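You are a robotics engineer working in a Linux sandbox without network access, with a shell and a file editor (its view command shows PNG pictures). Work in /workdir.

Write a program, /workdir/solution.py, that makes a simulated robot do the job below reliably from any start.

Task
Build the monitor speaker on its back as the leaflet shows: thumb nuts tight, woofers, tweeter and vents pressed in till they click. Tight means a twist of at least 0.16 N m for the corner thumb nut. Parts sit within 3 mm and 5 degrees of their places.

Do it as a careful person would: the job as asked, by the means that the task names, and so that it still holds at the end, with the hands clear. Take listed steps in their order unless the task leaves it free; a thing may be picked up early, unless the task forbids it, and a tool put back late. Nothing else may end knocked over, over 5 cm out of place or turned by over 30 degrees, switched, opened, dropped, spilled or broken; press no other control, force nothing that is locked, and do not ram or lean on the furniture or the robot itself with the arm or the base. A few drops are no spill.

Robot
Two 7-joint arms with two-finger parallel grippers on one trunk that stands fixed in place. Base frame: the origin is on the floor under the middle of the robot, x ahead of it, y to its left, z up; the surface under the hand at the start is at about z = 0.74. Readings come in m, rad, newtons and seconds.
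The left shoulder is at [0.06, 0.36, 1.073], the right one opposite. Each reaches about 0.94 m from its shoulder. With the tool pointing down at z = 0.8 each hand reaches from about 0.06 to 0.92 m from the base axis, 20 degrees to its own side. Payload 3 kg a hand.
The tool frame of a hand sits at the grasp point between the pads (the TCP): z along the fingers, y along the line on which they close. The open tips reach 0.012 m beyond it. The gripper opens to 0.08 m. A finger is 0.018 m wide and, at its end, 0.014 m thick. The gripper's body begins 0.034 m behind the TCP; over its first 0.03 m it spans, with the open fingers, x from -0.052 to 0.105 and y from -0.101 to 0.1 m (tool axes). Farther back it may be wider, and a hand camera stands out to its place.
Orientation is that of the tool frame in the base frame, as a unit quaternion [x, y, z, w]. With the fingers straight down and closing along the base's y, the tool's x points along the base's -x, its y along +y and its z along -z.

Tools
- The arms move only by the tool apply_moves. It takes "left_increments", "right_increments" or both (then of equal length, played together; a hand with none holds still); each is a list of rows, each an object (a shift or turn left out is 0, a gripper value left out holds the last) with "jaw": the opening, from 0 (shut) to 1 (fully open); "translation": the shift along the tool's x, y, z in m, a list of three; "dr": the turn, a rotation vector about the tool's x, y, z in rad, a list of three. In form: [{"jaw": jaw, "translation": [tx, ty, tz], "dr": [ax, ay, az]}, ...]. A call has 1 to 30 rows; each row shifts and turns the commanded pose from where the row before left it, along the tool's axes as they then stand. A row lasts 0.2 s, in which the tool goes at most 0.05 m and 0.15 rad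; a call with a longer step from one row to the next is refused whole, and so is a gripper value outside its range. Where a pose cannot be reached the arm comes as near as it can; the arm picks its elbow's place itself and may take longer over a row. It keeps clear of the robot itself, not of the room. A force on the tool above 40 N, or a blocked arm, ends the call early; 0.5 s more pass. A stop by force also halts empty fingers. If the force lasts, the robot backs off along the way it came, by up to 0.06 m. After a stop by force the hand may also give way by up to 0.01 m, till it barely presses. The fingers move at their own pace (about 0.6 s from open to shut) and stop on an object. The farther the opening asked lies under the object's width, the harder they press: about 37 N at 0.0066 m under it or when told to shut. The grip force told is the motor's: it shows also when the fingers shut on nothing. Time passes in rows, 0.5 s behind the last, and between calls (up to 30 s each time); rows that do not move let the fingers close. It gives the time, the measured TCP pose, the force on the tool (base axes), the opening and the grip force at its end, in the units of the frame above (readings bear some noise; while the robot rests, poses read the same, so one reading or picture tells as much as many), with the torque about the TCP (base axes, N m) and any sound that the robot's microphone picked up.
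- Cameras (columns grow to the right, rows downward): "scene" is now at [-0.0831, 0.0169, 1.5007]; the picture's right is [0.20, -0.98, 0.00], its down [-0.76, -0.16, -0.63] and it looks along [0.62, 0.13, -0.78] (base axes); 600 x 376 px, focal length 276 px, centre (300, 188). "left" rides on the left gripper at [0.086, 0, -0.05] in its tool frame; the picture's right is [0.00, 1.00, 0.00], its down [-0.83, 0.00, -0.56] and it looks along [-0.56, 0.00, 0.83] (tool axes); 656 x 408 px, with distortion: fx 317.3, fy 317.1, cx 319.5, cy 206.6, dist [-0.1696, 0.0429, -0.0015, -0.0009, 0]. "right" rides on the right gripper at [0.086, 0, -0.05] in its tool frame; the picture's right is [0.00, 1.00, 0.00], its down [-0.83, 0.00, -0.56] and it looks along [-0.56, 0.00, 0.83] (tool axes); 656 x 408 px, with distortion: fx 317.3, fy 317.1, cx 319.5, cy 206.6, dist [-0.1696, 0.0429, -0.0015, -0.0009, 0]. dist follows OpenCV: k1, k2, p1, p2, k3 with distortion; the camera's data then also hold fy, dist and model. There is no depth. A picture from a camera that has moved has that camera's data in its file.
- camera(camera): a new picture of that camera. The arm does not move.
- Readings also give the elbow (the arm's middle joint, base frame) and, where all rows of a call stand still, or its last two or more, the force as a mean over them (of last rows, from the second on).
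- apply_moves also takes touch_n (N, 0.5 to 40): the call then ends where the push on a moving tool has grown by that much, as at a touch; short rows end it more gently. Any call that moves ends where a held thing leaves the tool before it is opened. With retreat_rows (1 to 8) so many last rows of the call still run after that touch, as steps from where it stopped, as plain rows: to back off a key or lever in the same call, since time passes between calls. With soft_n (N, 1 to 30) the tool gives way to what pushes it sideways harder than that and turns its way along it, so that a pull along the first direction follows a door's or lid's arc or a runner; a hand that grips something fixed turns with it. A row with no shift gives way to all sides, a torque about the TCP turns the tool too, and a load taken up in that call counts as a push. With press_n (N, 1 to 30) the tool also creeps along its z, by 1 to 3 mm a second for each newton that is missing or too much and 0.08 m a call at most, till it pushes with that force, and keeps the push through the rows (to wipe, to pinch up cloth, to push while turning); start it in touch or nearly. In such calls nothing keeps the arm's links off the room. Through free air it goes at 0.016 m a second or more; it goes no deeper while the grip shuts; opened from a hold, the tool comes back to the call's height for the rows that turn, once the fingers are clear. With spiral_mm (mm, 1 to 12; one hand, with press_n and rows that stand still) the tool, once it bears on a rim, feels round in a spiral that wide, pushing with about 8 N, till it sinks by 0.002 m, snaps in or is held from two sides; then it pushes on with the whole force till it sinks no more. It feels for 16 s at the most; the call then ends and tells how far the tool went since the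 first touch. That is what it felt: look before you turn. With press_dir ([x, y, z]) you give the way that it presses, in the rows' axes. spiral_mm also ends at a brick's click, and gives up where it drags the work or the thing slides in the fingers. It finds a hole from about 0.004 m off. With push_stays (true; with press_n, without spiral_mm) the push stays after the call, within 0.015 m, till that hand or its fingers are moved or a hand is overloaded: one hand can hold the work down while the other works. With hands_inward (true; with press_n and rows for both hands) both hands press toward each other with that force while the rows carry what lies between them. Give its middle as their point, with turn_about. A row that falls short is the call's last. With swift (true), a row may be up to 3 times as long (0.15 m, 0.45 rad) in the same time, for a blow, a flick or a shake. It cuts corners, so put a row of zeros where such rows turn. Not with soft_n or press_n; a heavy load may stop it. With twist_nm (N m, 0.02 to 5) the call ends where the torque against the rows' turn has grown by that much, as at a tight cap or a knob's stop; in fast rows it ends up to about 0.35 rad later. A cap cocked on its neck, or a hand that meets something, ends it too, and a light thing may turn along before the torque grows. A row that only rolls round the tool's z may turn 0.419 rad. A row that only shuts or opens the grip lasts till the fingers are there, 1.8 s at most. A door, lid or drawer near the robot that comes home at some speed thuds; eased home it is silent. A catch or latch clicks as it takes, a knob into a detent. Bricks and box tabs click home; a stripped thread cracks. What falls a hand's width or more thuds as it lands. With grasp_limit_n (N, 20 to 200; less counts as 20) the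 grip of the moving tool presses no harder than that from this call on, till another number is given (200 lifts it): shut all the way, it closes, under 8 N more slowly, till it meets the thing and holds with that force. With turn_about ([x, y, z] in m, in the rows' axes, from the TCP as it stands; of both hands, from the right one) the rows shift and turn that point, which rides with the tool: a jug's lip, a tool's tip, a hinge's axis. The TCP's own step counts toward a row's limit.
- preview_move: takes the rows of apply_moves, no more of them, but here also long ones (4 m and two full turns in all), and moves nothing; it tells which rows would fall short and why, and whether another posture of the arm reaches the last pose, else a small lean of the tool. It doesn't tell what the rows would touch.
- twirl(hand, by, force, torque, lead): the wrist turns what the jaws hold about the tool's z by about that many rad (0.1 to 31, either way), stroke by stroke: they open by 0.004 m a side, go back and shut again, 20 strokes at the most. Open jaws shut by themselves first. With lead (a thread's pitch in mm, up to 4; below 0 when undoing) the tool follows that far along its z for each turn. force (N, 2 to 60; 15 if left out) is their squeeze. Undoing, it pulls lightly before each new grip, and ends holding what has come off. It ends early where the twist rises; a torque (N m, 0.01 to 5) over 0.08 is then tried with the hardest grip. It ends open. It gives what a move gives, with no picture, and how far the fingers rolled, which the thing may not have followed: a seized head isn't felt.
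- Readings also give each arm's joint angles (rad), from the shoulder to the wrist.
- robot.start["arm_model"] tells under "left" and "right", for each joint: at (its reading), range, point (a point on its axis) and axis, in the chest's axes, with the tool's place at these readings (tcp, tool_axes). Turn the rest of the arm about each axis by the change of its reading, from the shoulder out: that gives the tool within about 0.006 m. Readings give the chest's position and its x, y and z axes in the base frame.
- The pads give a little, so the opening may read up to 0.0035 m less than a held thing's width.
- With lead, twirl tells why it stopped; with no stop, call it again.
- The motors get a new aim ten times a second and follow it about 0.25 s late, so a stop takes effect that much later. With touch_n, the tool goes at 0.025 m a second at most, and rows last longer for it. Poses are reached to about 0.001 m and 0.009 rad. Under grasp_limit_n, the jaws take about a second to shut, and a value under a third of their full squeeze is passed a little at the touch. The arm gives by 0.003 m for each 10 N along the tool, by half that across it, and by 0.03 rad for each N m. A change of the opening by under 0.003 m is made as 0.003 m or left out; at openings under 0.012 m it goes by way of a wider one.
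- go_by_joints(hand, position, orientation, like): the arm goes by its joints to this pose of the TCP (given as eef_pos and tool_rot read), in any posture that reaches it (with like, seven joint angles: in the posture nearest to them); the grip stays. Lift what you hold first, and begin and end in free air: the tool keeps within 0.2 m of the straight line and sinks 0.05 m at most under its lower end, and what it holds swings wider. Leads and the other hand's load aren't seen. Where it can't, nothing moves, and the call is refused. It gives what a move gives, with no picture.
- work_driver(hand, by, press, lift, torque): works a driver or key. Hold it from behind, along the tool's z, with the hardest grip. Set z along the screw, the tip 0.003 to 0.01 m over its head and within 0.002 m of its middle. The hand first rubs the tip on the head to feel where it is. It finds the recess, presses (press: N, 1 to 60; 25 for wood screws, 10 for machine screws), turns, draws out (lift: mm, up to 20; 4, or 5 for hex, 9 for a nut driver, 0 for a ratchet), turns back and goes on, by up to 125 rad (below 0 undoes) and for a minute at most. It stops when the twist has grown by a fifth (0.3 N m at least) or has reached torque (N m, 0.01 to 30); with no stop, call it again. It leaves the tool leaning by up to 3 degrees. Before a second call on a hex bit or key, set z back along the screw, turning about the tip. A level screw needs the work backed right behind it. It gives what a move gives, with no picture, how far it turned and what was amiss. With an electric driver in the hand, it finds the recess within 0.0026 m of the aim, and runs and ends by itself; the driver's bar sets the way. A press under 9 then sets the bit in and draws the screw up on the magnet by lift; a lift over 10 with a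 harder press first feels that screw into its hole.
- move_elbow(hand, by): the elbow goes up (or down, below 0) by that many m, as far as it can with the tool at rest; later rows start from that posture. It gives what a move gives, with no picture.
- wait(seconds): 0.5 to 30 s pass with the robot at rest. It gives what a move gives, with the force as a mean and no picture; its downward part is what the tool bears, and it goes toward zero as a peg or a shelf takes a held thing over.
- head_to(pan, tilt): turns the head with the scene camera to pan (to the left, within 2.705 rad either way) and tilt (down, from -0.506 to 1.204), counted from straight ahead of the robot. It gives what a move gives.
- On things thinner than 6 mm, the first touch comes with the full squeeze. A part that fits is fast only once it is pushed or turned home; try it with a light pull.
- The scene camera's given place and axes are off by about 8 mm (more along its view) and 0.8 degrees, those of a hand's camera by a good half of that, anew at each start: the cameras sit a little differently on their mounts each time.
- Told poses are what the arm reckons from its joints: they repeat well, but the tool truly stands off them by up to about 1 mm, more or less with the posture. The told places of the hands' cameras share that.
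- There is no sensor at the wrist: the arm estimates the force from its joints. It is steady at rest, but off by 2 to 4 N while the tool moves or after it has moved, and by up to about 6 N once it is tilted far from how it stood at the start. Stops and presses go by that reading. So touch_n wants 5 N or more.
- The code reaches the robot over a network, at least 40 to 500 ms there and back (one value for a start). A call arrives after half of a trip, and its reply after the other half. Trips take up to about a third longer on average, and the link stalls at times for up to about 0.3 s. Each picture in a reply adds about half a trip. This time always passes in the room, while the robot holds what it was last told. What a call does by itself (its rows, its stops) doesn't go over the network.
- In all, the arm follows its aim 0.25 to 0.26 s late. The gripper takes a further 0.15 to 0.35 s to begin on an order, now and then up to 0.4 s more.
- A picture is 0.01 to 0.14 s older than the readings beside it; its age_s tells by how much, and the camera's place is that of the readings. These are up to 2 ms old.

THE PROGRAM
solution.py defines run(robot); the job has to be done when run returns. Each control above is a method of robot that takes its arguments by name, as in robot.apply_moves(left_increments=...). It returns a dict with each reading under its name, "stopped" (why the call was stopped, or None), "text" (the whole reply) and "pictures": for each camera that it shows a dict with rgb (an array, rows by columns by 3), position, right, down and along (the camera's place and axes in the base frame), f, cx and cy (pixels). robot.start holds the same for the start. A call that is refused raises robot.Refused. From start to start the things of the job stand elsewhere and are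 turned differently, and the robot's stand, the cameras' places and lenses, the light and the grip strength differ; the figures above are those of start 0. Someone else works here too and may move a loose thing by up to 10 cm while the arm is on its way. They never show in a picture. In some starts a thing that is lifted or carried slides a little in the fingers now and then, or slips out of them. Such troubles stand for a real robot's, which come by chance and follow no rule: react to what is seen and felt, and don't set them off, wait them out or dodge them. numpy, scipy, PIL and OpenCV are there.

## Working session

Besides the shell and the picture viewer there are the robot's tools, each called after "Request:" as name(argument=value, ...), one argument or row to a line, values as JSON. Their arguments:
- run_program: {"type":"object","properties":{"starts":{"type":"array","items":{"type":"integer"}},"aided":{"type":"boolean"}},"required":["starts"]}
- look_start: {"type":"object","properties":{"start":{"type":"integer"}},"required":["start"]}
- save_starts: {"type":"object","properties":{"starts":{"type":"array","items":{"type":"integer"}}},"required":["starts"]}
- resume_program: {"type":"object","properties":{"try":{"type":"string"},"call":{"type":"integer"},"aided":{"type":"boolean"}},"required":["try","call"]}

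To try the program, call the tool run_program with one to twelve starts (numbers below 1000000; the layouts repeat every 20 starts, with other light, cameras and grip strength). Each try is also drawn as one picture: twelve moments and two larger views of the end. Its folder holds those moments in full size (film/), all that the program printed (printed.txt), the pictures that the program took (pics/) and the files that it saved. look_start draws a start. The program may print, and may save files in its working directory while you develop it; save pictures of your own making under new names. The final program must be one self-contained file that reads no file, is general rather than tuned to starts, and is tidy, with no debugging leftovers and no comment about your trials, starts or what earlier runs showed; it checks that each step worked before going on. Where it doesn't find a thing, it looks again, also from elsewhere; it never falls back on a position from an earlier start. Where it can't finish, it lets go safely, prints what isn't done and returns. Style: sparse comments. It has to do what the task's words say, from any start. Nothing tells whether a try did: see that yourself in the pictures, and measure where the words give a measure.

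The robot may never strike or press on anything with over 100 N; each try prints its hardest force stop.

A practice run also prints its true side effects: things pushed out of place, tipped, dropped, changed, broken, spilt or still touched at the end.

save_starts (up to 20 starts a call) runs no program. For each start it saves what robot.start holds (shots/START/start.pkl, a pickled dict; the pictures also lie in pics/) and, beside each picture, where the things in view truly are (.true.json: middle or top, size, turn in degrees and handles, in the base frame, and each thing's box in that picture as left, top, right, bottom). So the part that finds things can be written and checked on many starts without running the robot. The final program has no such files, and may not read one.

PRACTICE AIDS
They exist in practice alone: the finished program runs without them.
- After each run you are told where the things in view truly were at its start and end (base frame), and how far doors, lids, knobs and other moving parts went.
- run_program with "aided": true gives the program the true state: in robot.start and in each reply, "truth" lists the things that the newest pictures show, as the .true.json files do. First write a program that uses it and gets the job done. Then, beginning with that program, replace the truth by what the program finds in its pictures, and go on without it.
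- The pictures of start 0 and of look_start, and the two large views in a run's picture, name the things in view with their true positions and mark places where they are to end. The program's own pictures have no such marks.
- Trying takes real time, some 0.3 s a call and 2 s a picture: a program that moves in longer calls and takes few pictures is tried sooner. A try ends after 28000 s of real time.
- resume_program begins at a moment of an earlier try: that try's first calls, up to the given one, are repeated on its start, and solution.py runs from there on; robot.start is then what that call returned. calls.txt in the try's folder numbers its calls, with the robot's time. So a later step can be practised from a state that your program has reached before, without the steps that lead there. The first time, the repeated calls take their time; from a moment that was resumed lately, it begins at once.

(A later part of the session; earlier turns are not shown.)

```bash
cd /workdir && cat src/a_geom.py src/c_parts.py src/d_find.py
```

```text
"""Builds the monitor speaker on its back, step by step as the leaflet shows."""
from contextlib import contextmanager
from functools import cached_property

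import cv2
import numpy as np
from scipy.optimize import linear_sum_assignment
from scipy.spatial.transform import Rotation

DEG = np.pi / 180
MM = 1e-3
UP = np.array([0.0, 0.0, 1.0])
DOWN = np.diag([-1.0, 1.0, -1.0])
TABLE = 0.74


# ---------------------------------------------------------------- geometry

def rot(vector):
    return cv2.Rodrigues(np.asarray(vector, float))[0]


def rotvec(R):
    return Rotation.from_matrix(R).as_rotvec()


def rz(angle):
    return rot([0, 0, angle])


def pose(p=(0, 0, 0), R=None):
    T = np.eye(4)
    T[:3, 3] = p
    if R is not None:
        T[:3, :3] = R
    return T


def flat(x, y, z, yaw=0.0):
    return pose([x, y, z], rz(yaw))


def inv(T):
    return pose(-T[:3, :3].T @ T[:3, 3], T[:3, :3].T)


def apply(T, points):
    return np.asarray(points, float) @ T[:3, :3].T + T[:3, 3]


def nudge(T, step):
    """T shifted and turned along its own axes."""
    return T @ pose(step[:3], rot(step[3:]))


def shifted(T, by):
    return pose(T[:3, 3] + by, T[:3, :3])


def raised(T, height):
    return shifted(T, height * UP)


def offset(a, b):
    """The shift and the turn that lead from pose a to pose b, along a's axes."""
    step = inv(a) @ b
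    return np.r_[step[:3, 3], rotvec(step[:3, :3])]


def tilt_of(T):
    return np.arccos(np.clip(abs(T[2, 2]), 0, 1))


def yaw_of(T):
    return np.arctan2(T[1, 0], T[0, 0])


def wrap(angle, period=2 * np.pi):
    return (angle + period / 2) % period - period / 2


def norm(v):
    return float(np.linalg.norm(v))


def unit(v):
    v = np.asarray(v, float)
    return v / np.maximum(np.linalg.norm(v, axis=-1, keepdims=True), 1e-12)


# ---------------------------------------------------------------- parts

CORNERS = [(a, b) for a in (-1, 1) for b in (-1, 1)]
BAFFLE_REST = TABLE + 23 * MM
FLOOR, POST_TOP, STUD_TOP, FACE = 14, 84, 105, 93
GREEN = np.array([1, -0.4, 0.3])
YELLOW = np.array([-0.8, -0.2, 0.3])
ORANGE = np.array([-1, 0, 0.5])


def spot(x=0, y=0, z=0, yaw=0):
    """A pose from millimetres and degrees."""
    return flat(x * MM, y * MM, z * MM, yaw * DEG)


class Grip:
    """Where the tool sits on a part, how wide the part is there and how wide the fingers come."""

    def __init__(self, T, width, opening):
        self.T, self.width, self.opening = T, width * MM, opening * MM

    def at(self, T):
        return Grip(T, self.width / MM, self.opening / MM)


def from_above(width, opening, z, yaws=range(0, 360, 15), x=0, frame=np.eye(4)):
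    return [Grip(frame @ spot(x, 0, z, yaw) @ pose(R=DOWN), width, opening) for yaw in yaws]


def top_edges(solid, eye, colour, crease, spacing):
    edges = box_edges(solid, eye, colour, crease, spacing)
    return edges[edges[:, 2] > solid.T[2, 3] + solid.half[2] - 1e-5]


def beyond(x, y, half_x, half_y):
    return np.maximum(np.abs(x) - half_x, np.abs(y) - half_y)


def between(value, low, high):
    return (low <= value) & (value <= high)


class Part:
    """Sizes are in mm about the middle of the part's underside.

    Its signs pair regions, seen from above at its level, with the tints that they have or lack.
    It meets its seat when it is rim above it, and is swayed (mm, mm, degrees) to find the way in.
    Its spare grips, the best first, only serve to move it out of a tight place."""
    rest, turns, least = spot(), range(0, 180, 10), 0.7
    symmetry, hover, spare = (0, 180), 45, []
    soft = False
    in_hand = (4, 1, 4, 1, 6, 2)

    @property
    def body(self):
        return self.solids

    @cached_property
    def points(self):
        return np.vstack([solid.surface() for solid in self.body])

    def as_held(self, grip, gap):
        return self

    def let_go(self, grip):
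        """How far over its seat the part may be when the fingers open, the best first."""
        return [0.0]


class Round(Part):
    turns, symmetry = [0], range(0, 360, 15)
    in_hand = (4, 0.5, 4, 1, 6, 0)
    sway = (1, 1, 0)


class Frame(Part):
    name, radius, least = 'speaker frame', 0.13, 0.48
    base = box(-114.7, 114.7, -59.7, 59.7, 0, FLOOR)
    posts = [piece for a, b in CORNERS for piece in (
        box(a * 99.5, a * 108.5, b * 44.4, b * 54.5, FLOOR, POST_TOP),
        box(a * 94.4, a * 100.5, b * 39.3, b * 45.4, FLOOR, POST_TOP),
        box(a * 94.4, a * 99, b * 52.7, b * 54.5, FLOOR, POST_TOP),
        box(a * 107.7, a * 109.5, b * 39.3, b * 44, FLOOR, POST_TOP))]
    studs = [drum(2.85, POST_TOP, STUD_TOP - 0.5, 104 * a, 49 * b) for a, b in CORNERS]
    pins = [drum(2.4, FLOOR, 21.4, 17 * a, 28 * a) for a in (-1, 1)]
    ridges = [ridge for a, b in CORNERS for ridge in (
        box(63 * a - 17.7, 63 * a + 17.7, 31.6 * b - 1.95, 31.6 * b + 1.95, FLOOR, 18),
        box(63 * a + 28 * b - 1.95, 63 * a + 28 * b + 1.95, -17.7, 17.7, FLOOR, 18))]
    solids = posts + studs
    body = [base] + studs + [box(a * 94, a * 110, b * 39, b * 55, FLOOR, POST_TOP) for a, b in CORNERS]
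    level, turns = FLOOR, range(0, 180, 5)

    def signs(self, x, y):
        out = beyond(x, y, 115, 60)
        return [(out < -20, 'slate', True), (between(out, -12, 0), 'slate', True),
                (between(out, 2, 14), 'slate', False)]

    def edges(self, eye):
        return np.vstack([box_edges(self.base, eye, DARK, spacing=6)]
                         + [box_edges(ridge, eye, DARK, spacing=8) for ridge in self.ridges]
                         + [drum_edges(pin, eye, LIGHT, n=12) for pin in self.pins]
                         + [drum_edges(stud, eye, ANY, n=10) for stud in self.studs]
                         + [top_edges(post, eye, ANY, ANY, 3) for post in self.posts]
                         + [box_edges(post, eye, ANY, spacing=7) for post in self.posts])


class Crossover(Part):
    name, radius, level = 'crossover board', 0.045, 2
    solids = [box(-25, 25, -36, 36, 0, 1.5), drum(11.4, 0, 20.3), drum(13.4, 18.3, 20.3),
              drum(4.8, 0, 11.8, -13, 26), drum(4.8, 0, 11.8, 13, -26)]
    grips = from_above(26, 44, 22, (90, 270)) + from_above(26, 44, 25, (0, 180))
    spare = from_above(26, 44, 25)
    rim, sway = 7.5, (0.9, 0.9, 1)

    def signs(self, x, y):
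        out, r = beyond(x, y, 25, 36), np.hypot(x, y)
        return [((out < 0) & (r > 18), 'green', True), (r < 10, 'green', False),
                (between(out, 2, 10), 'green', False)]

    def edges(self, eye):
        coil = ring(13.4, 20.3, np.array([-0.5, 1, 0]))
        return np.vstack([box_edges(self.solids[0], eye, GREEN, spacing=3), coil[coil[:, 6:8] @ eye[:2] < 0]]
                         + [ring(2.75, 1.5, -GREEN, 17 * a, 28 * a, 12) for a in (-1, 1)]
                         + [drum_edges(cap, eye, YELLOW, n=12) for cap in self.solids[3:]])


class Pad(Part):
    name, radius, level, least = 'damping pad', 0.037, 28, 0.6
    grips = from_above(48, 68, 24, (90, 270)) + from_above(56, 76, 24, (0, 180))
    spare = [grip for a in (-12, 12, -24, 24)
             for grip in from_above(52, 76, 27, (90 + a, 270 + a)) + from_above(60, 80, 27, (a, 180 + a))]
    soft, in_hand = True, (3, 0.3, 2, 0.3, 4, 0.5)

    def __init__(self, x=24, y=28):
        self.block = box(-x, x, -y, y, 0, 30)
        self.solids = [box(2 - x, x - 2, 2 - y, y - 2, 2, 28)]

    @property
    def body(self):
        return [self.block]

    def as_held(self, grip, gap):
        half = gap / 2 / MM
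        return Pad(x=half) if abs(grip.T[0, 1]) > 0.7 else Pad(y=half)

    def signs(self, x, y):
        out = beyond(x, y, 24, 28)
        return [(out < -10, 'felt', True), (between(out, -8, 0), 'felt', True),
                (between(out, 2, 10), 'felt', False), (between(out, 12, 22), 'felt', False)]

    def edges(self, eye):
        return box_edges(self.block, eye, ANY, spacing=3, rounding=4)


class Board(Part):
    grips, hover = from_above(6, 24, 65, (0, 180)), 115
    rim, sway, in_hand = 70, (0.4, 1.2, 0.3), (8, 0.2, 8, 0.1, 8, 0.1)

    def __init__(self, name, half):
        self.name, self.radius = name, half * MM
        self.solids = [box(-half, half, -3, 3, 0, 70)]

    def let_go(self, grip):
        return np.arange(0, 40, 6) * MM

    def edges(self, eye):
        return box_edges(self.solids[0], eye, ANY, ANY, 3, 1)


class Rack(Part):
    """With the boards that stand in its slots."""
    name, radius, level, turns, least = 'board rack', 0.12, 26, range(0, 180, 5), 0.5
    slots = [spot(0, 45, 8), spot(0, 0, 8), spot(-58, -45, 8), spot(58, -45, 8)]
    body = [box(-105, 105, -59.5, 59.5, 0, 26)]

    def __init__(self, boards):
        self.solids = ([box(-105, 105, -59.5, 59.5, 0, 8)]
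                       + [box(-105, 105, y + 3.8 * s, y + 11.4 * s, 8, 25.5) for y in (-45, 0, 45) for s in (-1, 1)]
                       + [board.solids[0].moved(slot) for board, slot in boards])

    def signs(self, x, y):
        out = beyond(x, y, 105, 60)
        return [(out < -20, 'wood', True), (between(out, -12, 0), 'wood', True),
                (between(out, 4, 30), 'wood', False)]

    def edges(self, eye):
        return np.vstack([box_edges(solid, eye, ANY, ANY, 8) for solid in self.solids])


class Leaflet(Part):
    """It leans back from its front edge."""
    name, radius, level, turns = 'leaflet', 0.22, 0, range(-4, 5)
    solids = [box(-4, 2, -218, 218, 0, 310).moved(pose(R=rot([0, 26 * DEG, 0]))), box(0, 250, -250, 250, 0, 2)]

    def signs(self, x, y):
        return [(beyond(x, y, 2, 208) < 0, 'step', True), (beyond(x - 50, y, 35, 200) < 0, 'print', True),
                (beyond(x, np.abs(y) - 230, 2, 16) < 0, 'step', False)]


class Baffle(Part):
    """Its origin is in its face. It is held by the web between two of its holes."""
    name, radius, level, turns, rest = 'front baffle', 0.13, 23, range(0, 180, 5), spot(z=23)
    solids = [box(-115, 115, -60, 60, -9, 0)]
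    grips, hover = from_above(26, 36, 3, (90, 270), 25.5) + from_above(26, 36, 3, (90, 270), -25.5), 110
    rim, sway, in_hand = 21, (1, 1, 0.3), (4, 2, 4, 2, 6, 4)

    def signs(self, x, y):
        out, r = beyond(x, y, 115, 60), np.hypot(np.abs(x) - 62, y)
        return [((out < 0) & (r > 30) & (np.abs(x) > 20), 'cream', True), (r < 25, 'cream', False),
                (between(out, 2, 12), 'cream', False)]

    def edges(self, eye):
        rows = [ring(3.55, 0, DARK, 104 * a, 49 * b, 12) for a, b in CORNERS]
        rows.append(ring(17.05, 0, DARK))
        for s in (-1, 1):
            rows += [ring(27.05, 0, DARK, x=62 * s, n=48), ring(11.57, 0, DARK, y=36 * s, n=24),
                     segment([-112, 60 * s, 0], [112, 60 * s, 0], [0, s, 0], LIGHT, 8),
                     segment([115 * s, -57, 0], [115 * s, 57, 0], [s, 0, 0], LIGHT, 8)]
        return np.vstack(rows)


class Nut(Round):
    name, radius, level = 'thumb nut', 0.012, 13.5
    solids = [drum(11.2, 0, 13.2)]
    grips = from_above(22, 38, 15.5)
    rim, start, pitch = 10.5, 4.5, 0.8

    def signs(self, x, y):
        r = np.hypot(x, y)
        return [(r < 2.5, 'pit', True), (between(r, 5, 9), 'steel', True), (between(r, 18, 24), 'bare', True)]

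    def edges(self, eye):
        rim = drum_edges(self.solids[0], eye, ANY, ANY)
        return np.vstack([rim[rim[:, 2] > 13 * MM], ring(3.1, 13.75, DARK, n=16)])


class Plug(Round):
    """It is set into its hole, and then pushed home on its flange by fingertips so far apart."""

    def let_go(self, grip):
        return [(self.rim + 13.5) * MM - grip.T[2, 3]]


class Tweeter(Plug):
    name, radius, level = 'tweeter', 0.018, 23
    solids = [drum(17.8, 16.2, 22.9), drum(13.5, 0, 16.2)]
    grips = from_above(35.5, 52, 25)
    rim, top, apart = 16.2, 23, 22

    def signs(self, x, y):
        r = np.hypot(x, y)
        return [(between(r, 11, 17), 'black', True), (between(r, 20, 28), 'black', False)]

    def edges(self, eye):
        return drum_edges(self.solids[0], eye, DARK, n=40)


class Woofer(Plug):
    name, radius, level = 'woofer', 0.03, 36
    solids = [drum(29, 29.7, 36), drum(18, 0, 29.7)]
    grips = from_above(58, 76, 38)
    rim, top, apart = 29.7, 37.5, 48

    def signs(self, x, y):
        r = np.hypot(x, y)
        return [(between(r, 8, 19), 'wood', True), (between(r, 22, 28), 'black', True)]

    def edges(self, eye):
        return np.vstack([drum_edges(drum(29, 29.7, 37), eye, DARK, n=48), ring(20.63, 36.1, ORANGE, n=48)])


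class Vent(Plug):
    name, radius = 'bass vent', 0.02
    solids = [drum(12.1, 30, 37.7), drum(8.2, 0, 30)]
    grips = from_above(24, 42, 39)
    rim, top, apart = 30, 38, 10

    def edges(self, eye):
        tube = drum_edges(self.solids[1], eye, DARK, n=24)
        edges = np.vstack([tube[tube[:, 2] < 29.9 * MM], drum_edges(self.solids[0], eye, DARK)])
        behind = edges[:, :3] + 3 * (edges[:, :3] - eye)
        return edges[~np.any([solid.hides(behind, eye, -0.8 * MM) for solid in self.solids], 0)]


class LyingVent(Vent):
    """It is taken by its tube, such that the flange stays free for the other hand."""
    level, turns = 12, range(0, 360, 15)
    rest = pose([0, 0, 11 * MM], rot([0, 82.5 * DEG, 0])) @ spot(z=-19)
    grips = from_above(16, 34, 14.5, [0], -11, inv(rest))
    spare = from_above(44, 58, 14.5, [a + b for a in (0, -15, 15, -30, 30, 45) for b in range(0, 360, 90)], 0, inv(rest))
    in_hand = (3, 0.5, 3, 0, 5, 2)

    def signs(self, x, y):
        out = np.minimum(beyond(x, y, 19, 8), beyond(x - 15, y, 4, 12))
        return [(out < 0, 'black', True), (between(out, 2, 6), 'black', False),
                (between(out, 8, 14), 'black', False)]


LEAFLET, FRAME, CROSSOVER, PAD, BAFFLE = Leaflet(), Frame(), Crossover(), Pad(), Baffle()
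LONG_BOARD, SHORT_BOARD = Board('long side board', 98), Board('short side board', 43.5)
NUT, TWEETER, VENT, LYING_VENT, WOOFER = Nut(), Tweeter(), Vent(), LyingVent(), Woofer()


class Seat:
    """A part's place on the frame."""

    def __init__(self, part, *place):
        self.part, self.T = part, spot(*place)


STEPS = [[Seat(CROSSOVER, 0, 0, FLOOR)],
         [Seat(PAD, 63 * s, 0, FLOOR) for s in (-1, 1)],
         [Seat(LONG_BOARD, 0, 49 * s, FLOOR) for s in (-1, 1)],
         [Seat(SHORT_BOARD, 104 * s, 0, FLOOR, 90) for s in (-1, 1)],
         [Seat(BAFFLE, 0, 0, FACE)],
         [Seat(NUT, 104 * a, 49 * b, FACE) for a, b in CORNERS],
         [Seat(TWEETER, 0, 0, FACE - TWEETER.rim)],
         [Seat(VENT, 0, 36 * s, FACE - VENT.rim) for s in (-1, 1)],
         [Seat(WOOFER, 62 * s, 0, FACE - WOOFER.rim) for s in (-1, 1)]]
SEATS = [seat for step in STEPS for seat in step]


class Speaker(Part):
    """The frame with the seats filled so far. Once the baffle is on, it is known by that."""
    name, radius, turns = FRAME.name, FRAME.radius, FRAME.turns

    def __init__(self, filled=()):
        self.filled = list(filled)
        self.closed = any(seat.part is BAFFLE for seat in filled)
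        self.added = [solid.moved(seat.T) for seat in filled for solid in seat.part.solids]
        self.solids = FRAME.solids + self.added
        self.level, self.least = (FACE, 0.6) if self.closed else (FLOOR, FRAME.least)

    @property
    def body(self):
        return FRAME.body + self.added

    def signs(self, x, y):
        if self.closed:
            return BAFFLE.signs(x, y)
        if not self.filled:
            return FRAME.signs(x, y)
        floor = (beyond(x, y, 115, 60) < 0) & (beyond(np.abs(x) - 63, y, 28, 32) > 0)
        return [CROSSOVER.signs(x, y)[0], (floor, 'bare', False), FRAME.signs(x, y)[2]]

    def edges(self, eye):
        if not self.closed:
            return FRAME.edges(eye)
        edges = BAFFLE.edges(eye)
        edges[:, 2] += FACE * MM
        for solid in self.added:
            if solid.round:
                edges = edges[solid.distance(edges[:, :3]) > 1.5 * MM]
        return edges


# ---------------------------------------------------------------- finding things

def ramp(value, zero, one):
    return np.clip((value - zero) / (one - zero), 0, 1)


class Thing:
    """A part and where it is. A board also has its slot in the rack."""

    def __init__(self, part, T, slot=None):
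        self.part, self.T, self.slot = part, T, slot

    @property
    def p(self):
        return self.T[:3, 3]

    @property
    def body(self):
        return [solid.moved(self.T) for solid in self.part.body]

    @property
    def solids(self):
        return [solid.moved(self.T) for solid in self.part.solids]


class Plan:
    """Pictures merged into maps of the table from above, without what the solids cover."""
    CELL = 2 * MM

    def __init__(self, views, solids=(), middle=(0.6, 0), half=(0.4, 0.62)):
        self.views, self.solids = views, list(solids)
        self.X, self.Y = np.meshgrid(*[m + np.arange(-h, h, self.CELL) for m, h in zip(middle, half)], indexing='ij')
        self.masks = [self.unblocked(view) for view in views]

    def unblocked(self, view):
        mask = np.ones(view.rgb.shape[:2], np.uint8)
        for solid in view.blockers + view.carried + self.solids:
            points = Solid(solid.T, solid.half + 3 * MM, solid.round).surface(0.015)
            uv = view.project(points[(points - view.eye) @ view.T[:3, 2] > 0.02])
            if len(uv) > 2:
                cv2.fillConvexPoly(mask, cv2.convexHull(np.round(uv).astype(np.int32)), 0)
        return mask

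    def tints(self, level):
        """Which cells are seen at that height, and how far each of them has each tint."""
        points = np.dstack([self.X, self.Y, np.full(self.X.shape, TABLE + level * MM)])
        total, weights = np.zeros(points.shape), np.zeros(self.X.shape)
        for view, mask in zip(self.views, self.masks):
            uv = view.project(points)
            seen = view.inside(uv) & (sample(mask, uv, cv2.INTER_NEAREST) > 0)
            weight = seen / ((points - view.eye) ** 2).sum(-1) ** 5
            total += sample(view.image(0.7), uv) * weight[..., None]
            weights += weight
        seen = weights > 0
        total[~seen], weights[~seen] = 1, 1
        r, g, b = np.log(np.maximum(total / weights[..., None], 0.02)).astype(np.float32).transpose(2, 0, 1)
        light, warm, green = (r + g + b) / 3, r - b, g - (r + b) / 2
        grey = ramp(np.abs(warm), 0.4, 0.2) * ramp(green, 0.25, 0.12)
        paper = cv2.blur(light + 2 * np.clip(warm, -0.2, 0.2), (5, 1))
        detail = cv2.blur(np.abs(light - cv2.GaussianBlur(light, (0, 0), 3)), (9, 9))
        return seen, {
            'step': ramp(np.roll(paper, -2, 0) - np.roll(paper, 2, 0), 0.02, 0.15),
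            'print': ramp(detail, 0.015, 0.05),
            'slate': grey * ramp(light, -0.25, -0.45),
            'black': grey * ramp(light, -0.45, -0.75),
            'steel': grey * ramp(light, -0.6, -0.3) * ramp(warm, 0.15, 0.05),
            'bare': ramp(np.abs(warm), 0.2, 0.1) * ramp(np.abs(green), 0.2, 0.1)
            * ramp(light, -0.7, -0.5) * ramp(light, 0.45, 0.3),
            'pit': ramp(cv2.GaussianBlur(light, (0, 0), 2) - light, 0.03, 0.3),
            'felt': ramp(warm, 0.02, 0.09) * ramp(warm, 0.4, 0.3) * ramp(light, -0.25, -0.05),
            'cream': ramp(warm, 0.04, 0.12) * ramp(warm, 0.5, 0.35) * ramp(light, -0.05, 0.15),
            'wood': ramp(warm, 0.1, 0.3) * ramp(green, 0.35, 0.2) * np.maximum(ramp(light, 0.1, -0.1), warm > 0.5),
            'green': ramp(green, 0.12, 0.28)}

    def matches(self, part, count):
        """The scores and poses at which the maps look most like the part, the best first."""
        seen, tints = self.tints(part.level)
        n = int((part.radius + 0.035) / self.CELL)
        a, b = np.mgrid[-n:n + 1, -n:n + 1] * self.CELL / MM
        best, best_turn = np.zeros(self.X.shape), np.zeros(self.X.shape)
        for turn in np.array(part.turns) * DEG:
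            c, s, score = np.cos(turn), np.sin(turn), 1
            for region, tint, has in part.signs(c * a + s * b, c * b - s * a):
                found = np.where(seen, tints[tint] if has else 1 - tints[tint], 0.3 if has else 0.85)
                score = score * cv2.filter2D(found.astype(np.float32), -1, region / np.float32(region.sum()))
            best_turn[score > best] = turn
            best = np.maximum(best, score)
        matches, least = [], max(0.2, 0.45 * best.max())
        while len(matches) < count and best.max() > least:
            i = np.unravel_index(best.argmax(), best.shape)
            matches.append((best[i], flat(self.X[i], self.Y[i], TABLE, best_turn[i]) @ part.rest))
            best[np.hypot(self.X - self.X[i], self.Y - self.Y[i]) < max(0.025, part.radius / 2)] = 0
        return matches

    def find(self, part, count=1):
        """The poses at which both the part's colours and its edges agree with the pictures."""
        found = []
        for score, T in self.matches(part, count + 2):
            halves = (0, 180) if isinstance(part, Rack) else (0,)
            best = max((self.confirm(part, T @ spot(yaw=a)) for a in halves), key=lambda f: f.share)
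            if best.shows(part) and best.share * score ** 0.5 > 0.85 * part.least:
                found.append((best.share * score ** 0.5, best.T))
        poses = []
        for _, T in sorted(found, key=lambda f: -f[0]):
            if all(norm(T[:3, 3] - other[:3, 3]) > part.radius for other in poses):
                poses.append(T)
        return poses[:count]

    def confirm(self, part, T):
        def sight(view):
            return len(placed_edges(view, part, T, self.solids)[0]) / norm(view.eye - T[:3, 3]) ** 1.5

        views = sorted(self.views, key=sight, reverse=True)[:2]
        turn = 1.2 * (part.turns[1] - part.turns[0]) * DEG if len(part.turns) > 1 else 0
        return max((locate(view, part, T, 0.005 + 0.12 * part.radius, turn, solids=self.solids) for view in views),
                   key=lambda f: f.share * f.count / (f.count + 15))

    def clutter(self):
        """Points on the tops of unknown things, and points of the table with the free room round each."""
        seen, tints = self.tints(12)
        other = cv2.morphologyEx((tints['bare'] < 0.5).astype(np.uint8), cv2.MORPH_OPEN, np.ones((3, 3))) > 0
        room = cv2.distanceTransform((seen & ~other).astype(np.uint8), cv2.DIST_L2, 5) * self.CELL
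        tops = np.dstack([self.X, self.Y, np.full(self.X.shape, TABLE + 30 * MM)])
        return tops[::2, ::2][other[::2, ::2]], np.dstack([self.X, self.Y, room])[::10, ::10].reshape(-1, 3)
```

```bash
cd /workdir && cat src/b_vision.py
```

```text
class Solid:
    """A box, or a cylinder along its z, for sight lines and clearances."""

    def __init__(self, T, half, round=False):
        self.T, self.half, self.round = T, np.asarray(half, float), round

    def moved(self, T):
        return Solid(T @ self.T, self.half, self.round)

    def distance(self, points):
        q = np.abs(apply(inv(self.T), points))
        if self.round:
            q = np.stack([np.hypot(q[..., 0], q[..., 1]), q[..., 2]], -1) - self.half[1:]
        else:
            q = q - self.half
        return np.linalg.norm(np.maximum(q, 0), axis=-1) + np.minimum(q.max(-1), 0)

    def hides(self, points, eye, margin):
        back = inv(self.T)
        p = apply(back, points)
        d = apply(back, eye) - p
        d[np.abs(d) < 1e-9] = 1e-9
        half = self.half + margin
        a, b = (-half - p) / d, (half - p) / d
        enter, leave = np.minimum(a, b), np.maximum(a, b)
        if self.round:
            dd, pd = (d[:, :2] ** 2).sum(1), (p[:, :2] * d[:, :2]).sum(1)
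            root = np.sqrt(np.maximum(pd ** 2 - dd * ((p[:, :2] ** 2).sum(1) - half[0] ** 2), 0))
            enter[:, :2], leave[:, :2] = ((-pd - root) / dd)[:, None], ((-pd + root) / dd)[:, None]
        return np.maximum(enter.max(1), 0) < np.minimum(leave.min(1), 1)

    def surface(self, spacing=0.006):
        axes = [np.linspace(-h, h, int(2 * h / spacing) + 2) for h in self.half]
        p = np.stack(np.meshgrid(*axes), -1).reshape(-1, 3)
        p = p[(np.abs(p) > self.half - 1e-9).any(1)]
        if self.round:
            p[:, :2] *= np.minimum(1, self.half[0] / (np.hypot(p[:, 0], p[:, 1]) + 1e-9))[:, None]
        return apply(self.T, p)


def box(x0, x1, y0, y1, z0, z1):
    """From millimetres, as are all the shapes below."""
    low, high = np.array([x0, y0, z0]) * MM, np.array([x1, y1, z1]) * MM
    return Solid(pose((low + high) / 2), np.abs(high - low) / 2)


def drum(radius, z0, z1, x=0, y=0):
    return Solid(pose(np.array([x, y, (z0 + z1) / 2]) * MM), np.array([radius, radius, (z1 - z0) / 2]) * MM, True)


def fingers(gap):
    g = gap / 2 / MM
    return [part for s in (-1, 1) for part in (
        box(-9, 9, s * g, s * (g + 14), -8, 12),
        box(-10, 10, s * (g + 7), s * (g + 19), -20, -8),
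        box(-11, 11, s * (g + 7), s * (g + 27), -38, -20))]


HAND_BODY = [box(-21, 21, -101, 101, -50, -36), box(-29, 29, -102, 102, -105, -50),
             box(-52, -30, -21, 21, -90, -44), box(66, 105, -13, 13, -72, -34),
             box(28, 70, -6, 6, -100, -60), drum(50, -270, -105)]


# ---------------------------------------------------------------- pictures

class View:
    """A picture with its camera's corrected pose and the solids that block its sight."""

    def __init__(self, picture, lens_fix=None, tool=None, gap=None, white=None):
        u, _, vt = np.linalg.svd(np.array([picture['right'], picture['down'], picture['along']]).T)
        self.told = pose(picture['position'], u @ vt)
        self.T = self.told if lens_fix is None else self.told @ lens_fix
        self.focal = np.array([picture['f'], picture.get('fy', picture['f'])])
        self.centre = np.array([picture['cx'], picture['cy']])
        self.dist = np.array(picture.get('dist', np.zeros(5)))
        self.rgb = picture['rgb'].astype(np.float32)
        self.size = np.array(self.rgb.shape[1::-1])
        self.tool = tool
        self.blockers = [] if tool is None else [s.moved(tool) for s in fingers(gap)]
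        self.carried = []
        self.white = self.table_colour() if white is None else white

    @property
    def eye(self):
        return self.T[:3, 3]

    def image(self, blur=0.0):
        """Colours relative to the table's, which is 1, 1, 1."""
        rgb = cv2.GaussianBlur(self.rgb, (0, 0), blur) if blur > 0.3 else self.rgb
        return rgb / self.white.astype(np.float32)

    def grain(self, p):
        """The pixels that count as one at the point p: more than one where it is near."""
        return np.clip(0.5 * MM * self.focal[0] / norm(p - self.eye), 1, 2.5)

    def project(self, points, T=None):
        T = self.T if T is None else T
        q = (np.asarray(points, float) - T[:3, 3]) @ T[:3, :3]
        z = np.maximum(q[..., 2], 1e-3)
        x, y = q[..., 0] / z, q[..., 1] / z
        r2 = np.minimum(x * x + y * y, 4)
        k1, k2, p1, p2, k3 = self.dist
        g = 1 + r2 * (k1 + r2 * (k2 + r2 * k3))
        return self.centre + self.focal * np.stack([
            x * g + 2 * p1 * x * y + p2 * (r2 + 2 * x * x),
            y * g + p1 * (r2 + 2 * y * y) + 2 * p2 * x * y], -1)

    def inside(self, uv, border=3):
        return ((uv >= border) & (uv <= self.size - 1 - border)).all(-1)

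    def sees(self, points, solids=()):
        seen = self.inside(self.project(points))
        for solid in [*self.blockers, *solids]:
            seen[seen] = ~solid.hides(points[seen], self.eye, 1.5 * MM)
        return seen

    def table_colour(self):
        x, y = np.meshgrid(np.arange(0.36, 0.72, 0.01), np.arange(-0.42, 0.42, 0.01))
        points = np.c_[x.ravel(), y.ravel(), np.full(x.size, TABLE)]
        points = points[self.sees(points)]
        colours = sample(self.rgb, self.project(points)[:, None])[:, 0] if len(points) > 50 \
            else self.rgb[::8, ::8].reshape(-1, 3)
        white = np.median(colours, 0)
        for width in (0.3, 0.2, 0.15, 0.15):
            d = np.log((colours + 1) / (white + 1))
            weight = np.exp(-(d.mean(1) / width) ** 2 - (np.ptp(d, axis=1) / (width / 2)) ** 2) + 1e-9
            white = weight @ colours / weight.sum()
        return np.maximum(white, 5)


def sample(image, uv, how=cv2.INTER_LINEAR):
    uv = np.asarray(uv, np.float32)
    grid = uv.reshape(-1, uv.shape[-2], 2)
    parts = [cv2.remap(image, g[..., 0], g[..., 1], how, borderMode=cv2.BORDER_REPLICATE)
             for g in np.split(grid, range(30000, len(grid), 30000))]
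    return np.concatenate(parts).reshape(uv.shape[:-1] + image.shape[2:])


# An edge is a row of point, tangent, outward direction and the change of colour outward.
DARK = np.ones(3) / 3
LIGHT = -DARK
ANY = np.zeros(3)


def edge_rows(points, tangents, outward, colour):
    columns = np.broadcast_arrays(np.asarray(points) * MM, tangents, outward, colour)
    return np.hstack(columns).astype(float)


def ring(radius, z, colour, x=0, y=0, n=32):
    a = (np.arange(n) + 0.5) * 2 * np.pi / n
    out = np.c_[np.cos(a), np.sin(a), 0 * a]
    return edge_rows([x, y, z] + radius * out, np.cross(UP, out), out, colour)


def segment(a, b, outward, colour, spacing=4, least=2):
    a, b = np.array(a, float), np.array(b, float)
    n = max(least, int(norm(b - a) / spacing))
    t = (np.arange(n)[:, None] + 1) / (n + 1)
    return edge_rows(a + t * (b - a), unit(b - a), unit(outward), colour)


def drum_edges(solid, eye, colour, crease=None, n=32):
    """The outline of a cylinder seen from the eye, and its near rim if crease is given."""
    centre, (radius, _, half) = solid.T[:3, 3] / MM, solid.half / MM
    e = eye / MM - centre
    rows = []
    for s in (-1, 1):
        rim = ring(radius, centre[2] + s * half, colour, *centre[:2], n=n)
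        wall_seen, face_seen = rim[:, 6:8] @ e[:2] > radius, s * e[2] > half
        if crease is not None and face_seen:
            rows.append(np.c_[rim[wall_seen, :9], np.tile(crease, (wall_seen.sum(), 1))])
        rim[:, 8] = 0 if face_seen else s
        rim[:, 6:8] *= face_seen
        rows.append(rim[wall_seen != face_seen])
        if norm(e[:2]) > 1.5 * radius:
            a = np.arctan2(e[1], e[0]) + s * np.arccos(radius / norm(e[:2]))
            out = np.array([np.cos(a), np.sin(a), 0])
            foot = centre + radius * out
            rows.append(segment(foot - half * UP, foot + half * UP, out, colour, 6 * radius / n))
    return np.vstack(rows)


def box_edges(solid, eye, colour, crease=None, spacing=4, rounding=0, least=2):
    """The outline of a box seen from the eye, and its inner edges if crease is given."""
    centre, half = solid.T[:3, 3] / MM, solid.half / MM - rounding
    e, axes = eye / MM - centre, np.eye(3)
    rows = [np.zeros((0, 12))]
    for i, j, k in ((0, 1, 2), (1, 2, 0), (2, 0, 1)):
        for a in (-1, 1):
            for b in (-1, 1):
                first, second = a * e[j] > half[j] + rounding, b * e[k] > half[k] + rounding
                kind = colour if first != second else crease if first else None
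                if kind is None:
                    continue
                middle, along = a * half[j] * axes[j] + b * half[k] * axes[k], half[i] * axes[i]
                out = b * axes[k] if first else a * axes[j]
                bulge = unit(a * axes[j] + b * axes[k])
                if first != second:
                    across = unit(np.cross(axes[i], e - middle))
                    bulge = across * np.sign(across @ out)
                middle = centre + middle + rounding * bulge
                rows.append(segment(middle - along, middle + along, out, kind, spacing, least))
    return np.vstack(rows)


def placed_edges(view, part, T, solids):
    """The part's edges that the view can see, with their places and outward normals in it."""
    eye = apply(inv(T), view.eye)
    edges = part.edges(eye)
    for solid in part.solids:
        edges = edges[~solid.hides(edges[:, :3], eye, -0.6 * MM)]
    edges = edges[view.sees(apply(T, edges[:, :3]), solids)]
    uv, along, out = (view.project(apply(T, edges[:, :3] + 1e-4 * d))
                      for d in (0, edges[:, 3:6], edges[:, 6:9]))
    normal = unit(along - uv)[:, ::-1] * [1, -1]
    normal *= np.sign(((out - uv) * normal).sum(1))[:, None]
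    return edges, uv, normal


def contrast(change, colour):
    either = np.sqrt((change ** 2).mean(-1))
    return np.where(colour.any(-1), (change * colour).sum(-1), either)


def find_edges(image, edges, uv, normal, reach):
    """Offsets along the normals to the nearest strong edges, and which of them are clear."""
    s = np.arange(-reach - 1.5, reach + 1.51, 0.5)
    line = uv[:, None] + s[:, None] * normal[:, None]
    along = normal[:, None, ::-1] * [1, -1]
    profile = sum(sample(image, line + k * along, cv2.INTER_CUBIC) for k in (-1.2, 0, 1.2)) / 3
    slope = contrast(profile[:, 2:] - profile[:, :-2], edges[:, None, 9:])
    a, b, c, s = slope[:, :-2], slope[:, 1:-1], slope[:, 2:], s[2:-2]
    merit = np.where((b >= a) & (b >= c), np.sqrt(np.maximum(b, 0)) * np.exp(-0.5 * (s / reach) ** 2), 0)
    pick = np.arange(len(uv)), merit.argmax(1)
    a, b, c = a[pick], b[pick], c[pick]
    shift = s[pick[1]] + 0.25 * (a - c) / np.minimum(a - 2 * b + c, -1e-6)
    return shift, (merit[pick] > 0) & (b > 0.025)


def solve(residuals, x, scale, prior, rounds=4):
    """Robust least squares, with the given spread about zero for each unknown."""
    for _ in range(rounds):
        r = residuals(x)
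        J = np.array([residuals(x + 1e-6 * e) - r for e in np.eye(len(x))]).T / 1e-6
        w = 1 / (scale ** 2 + r ** 2)
        information = J.T @ (J * w[:, None]) + np.diag(prior ** -2.0)
        x = x - np.linalg.solve(information, J.T @ (w * r) + x / prior ** 2)
    return x


class Fit:
    """A pose, with the share and the count of the part's visible edge points that agree with it."""

    def __init__(self, T, share=0.0, count=0, marks=None):
        self.T, self.share, self.count, self.marks = T, share, count, marks

    def shows(self, part, strictness=1.0):
        return self.share >= strictness * part.least and self.count >= 12


ON_TABLE = (20, 20, 0, 0, 0, 20)
FREE = (20, 20, 20, 20, 20, 20)


def fit(view, part, T, freedom=ON_TABLE, solids=(), about=None):
    """Settles the part's edges on those of the picture.

    The freedom is in mm and degrees, along the base's axes or those of the pose named by about."""
    about = pose(T[:3, 3]) if about is None else about
    prior = np.array(freedom) * np.repeat([MM, DEG], 3)
    basis, prior = np.eye(6)[prior > 0], prior[prior > 0]
    local, grain = inv(about) @ T, view.grain(T[:3, 3])
    x, image = np.zeros(len(prior)), view.image(0.8 * (grain - 1) ** 0.5)

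    def at(x):
        return nudge(about, x @ basis) @ local

    def residuals(x):
        return ((view.project(apply(at(x), points)) - marks) * across).sum(1) / grain

    for reach in (4, 2.5, 1.5):
        edges, uv, normal = placed_edges(view, part, at(x), solids)
        if len(edges) < 8:
            return Fit(T)
        shift, clear = find_edges(image, edges, uv, grain * normal, reach)
        points, marks, across = edges[clear, :3], (uv + grain * shift[:, None] * normal)[clear], normal[clear]
        if len(points) < 8:
            return Fit(T)
        x = solve(residuals, x, 0.25 * reach, prior)
    count = int((np.abs(residuals(x)) < 0.8).sum())
    return Fit(at(x), count / len(edges), count, (view, points, marks, across))


def search(view, part, guesses, shifts, solids=()):
    """The best match of the part's edges among the guessed poses, each tried at all the shifts."""
    grain = view.grain(guesses[0][:3, 3])
    best, image = (-1.0, guesses[0]), view.image(0.8 * (grain - 1) ** 0.5)
    for T in guesses:
        edges, uv, normal = placed_edges(view, part, T, solids)
        if len(edges) < 8:
            continue
        keep = np.linspace(0, len(edges) - 1, min(len(edges), 160)).astype(int)
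        edges, normal = edges[keep], 1.3 * grain * normal[keep]
        uv = view.project(apply(T, edges[:, :3]) + shifts[:, None])
        change = sample(image, uv + normal) - sample(image, uv - normal)
        score = (np.tanh(contrast(change, edges[:, 9:]) / 0.2) * view.inside(uv)).sum(1) / (len(edges) + 10)
        if score.max() > best[0]:
            best = score.max(), shifted(T, shifts[score.argmax()])
    return best[1]


def lattice(radius, step, first=(1, 0, 0), second=(0, 1, 0)):
    a, b = np.meshgrid(*[np.arange(-radius, radius + step / 2, step)] * 2)
    keep = np.hypot(a, b) <= radius * 1.05
    return np.outer(a[keep], first) + np.outer(b[keep], second)


def locate(view, part, T, radius=0.008, turn=0.0, freedom=ON_TABLE, solids=()):
    """Finds a part that stands within the radius and the turn of the pose T."""
    step = max(1.5 * norm(view.eye - T[:3, 3]) / view.focal[0], 0.7 * MM, radius / 12)
    n = int(turn * part.radius / step / 1.3)
    guesses = [pose(T[:3, 3], rz(a) @ T[:3, :3]) for a in np.arange(-n, n + 1) * turn / max(n, 1)]
    return fit(view, part, search(view, part, guesses, lattice(radius, step), solids), freedom, solids)


def locate_held(view, part, T, tool, freedom, solids=()):
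    """Finds a part in the fingers. It counts as having slid from T only where that fits clearly better."""
    best = fit(view, part, T, freedom, solids, tool)
    for slide, pivot in ((4 * MM, 6 * DEG), (12 * MM, 24 * DEG)):
        if best.share < 0.75:
            step = max(1.5 * norm(view.eye - tool[:3, 3]) / view.focal[0], 0.7 * MM, slide / 10)
            n = int(pivot * part.radius / step / 1.5)
            turns = np.arange(-n, n + 1) * pivot / max(n, 1)
            guesses = [nudge(tool, [0, 0, 0, 0, a, 0]) @ inv(tool) @ T for a in turns]
            guess = search(view, part, guesses, lattice(slide, step, tool[:3, 0], tool[:3, 2]), solids)
            found = fit(view, part, guess, freedom, solids, tool)
            if found.share > best.share + 0.1 and found.count > best.count:
                best = found
    return best


def calibrate(fits):
    """A hand camera's true place on its mount, from fits of one resting flat part."""
    start = fits[0].T
    start = flat(*start[:2, 3], BAFFLE_REST, yaw_of(start))

    def residuals(x):
        T = nudge(start, [*x[6:9], 0, 0, x[9]])
        return np.concatenate([((v.project(apply(T, p), nudge(v.told, x[:6])) - uv) * n).sum(1)
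                               for v, p, uv, n in (f.marks for f in fits)])

    x = np.zeros(10)
    prior = np.array([6 * MM] * 3 + [0.6 * DEG] * 3 + [0.05, 0.05, 0.05 * MM, 0.2])
    for scale in (8, 2, 1):
        x = solve(residuals, x, scale, prior, 5)
    errors = np.abs(residuals(x))
    ends = np.cumsum([len(f.marks[1]) for f in fits])[:-1]
    worst = max(np.median(e) for e in np.split(errors, ends))
    return nudge(np.eye(4), x[:6]), nudge(start, [*x[6:9], 0, 0, x[9]]), worst
```

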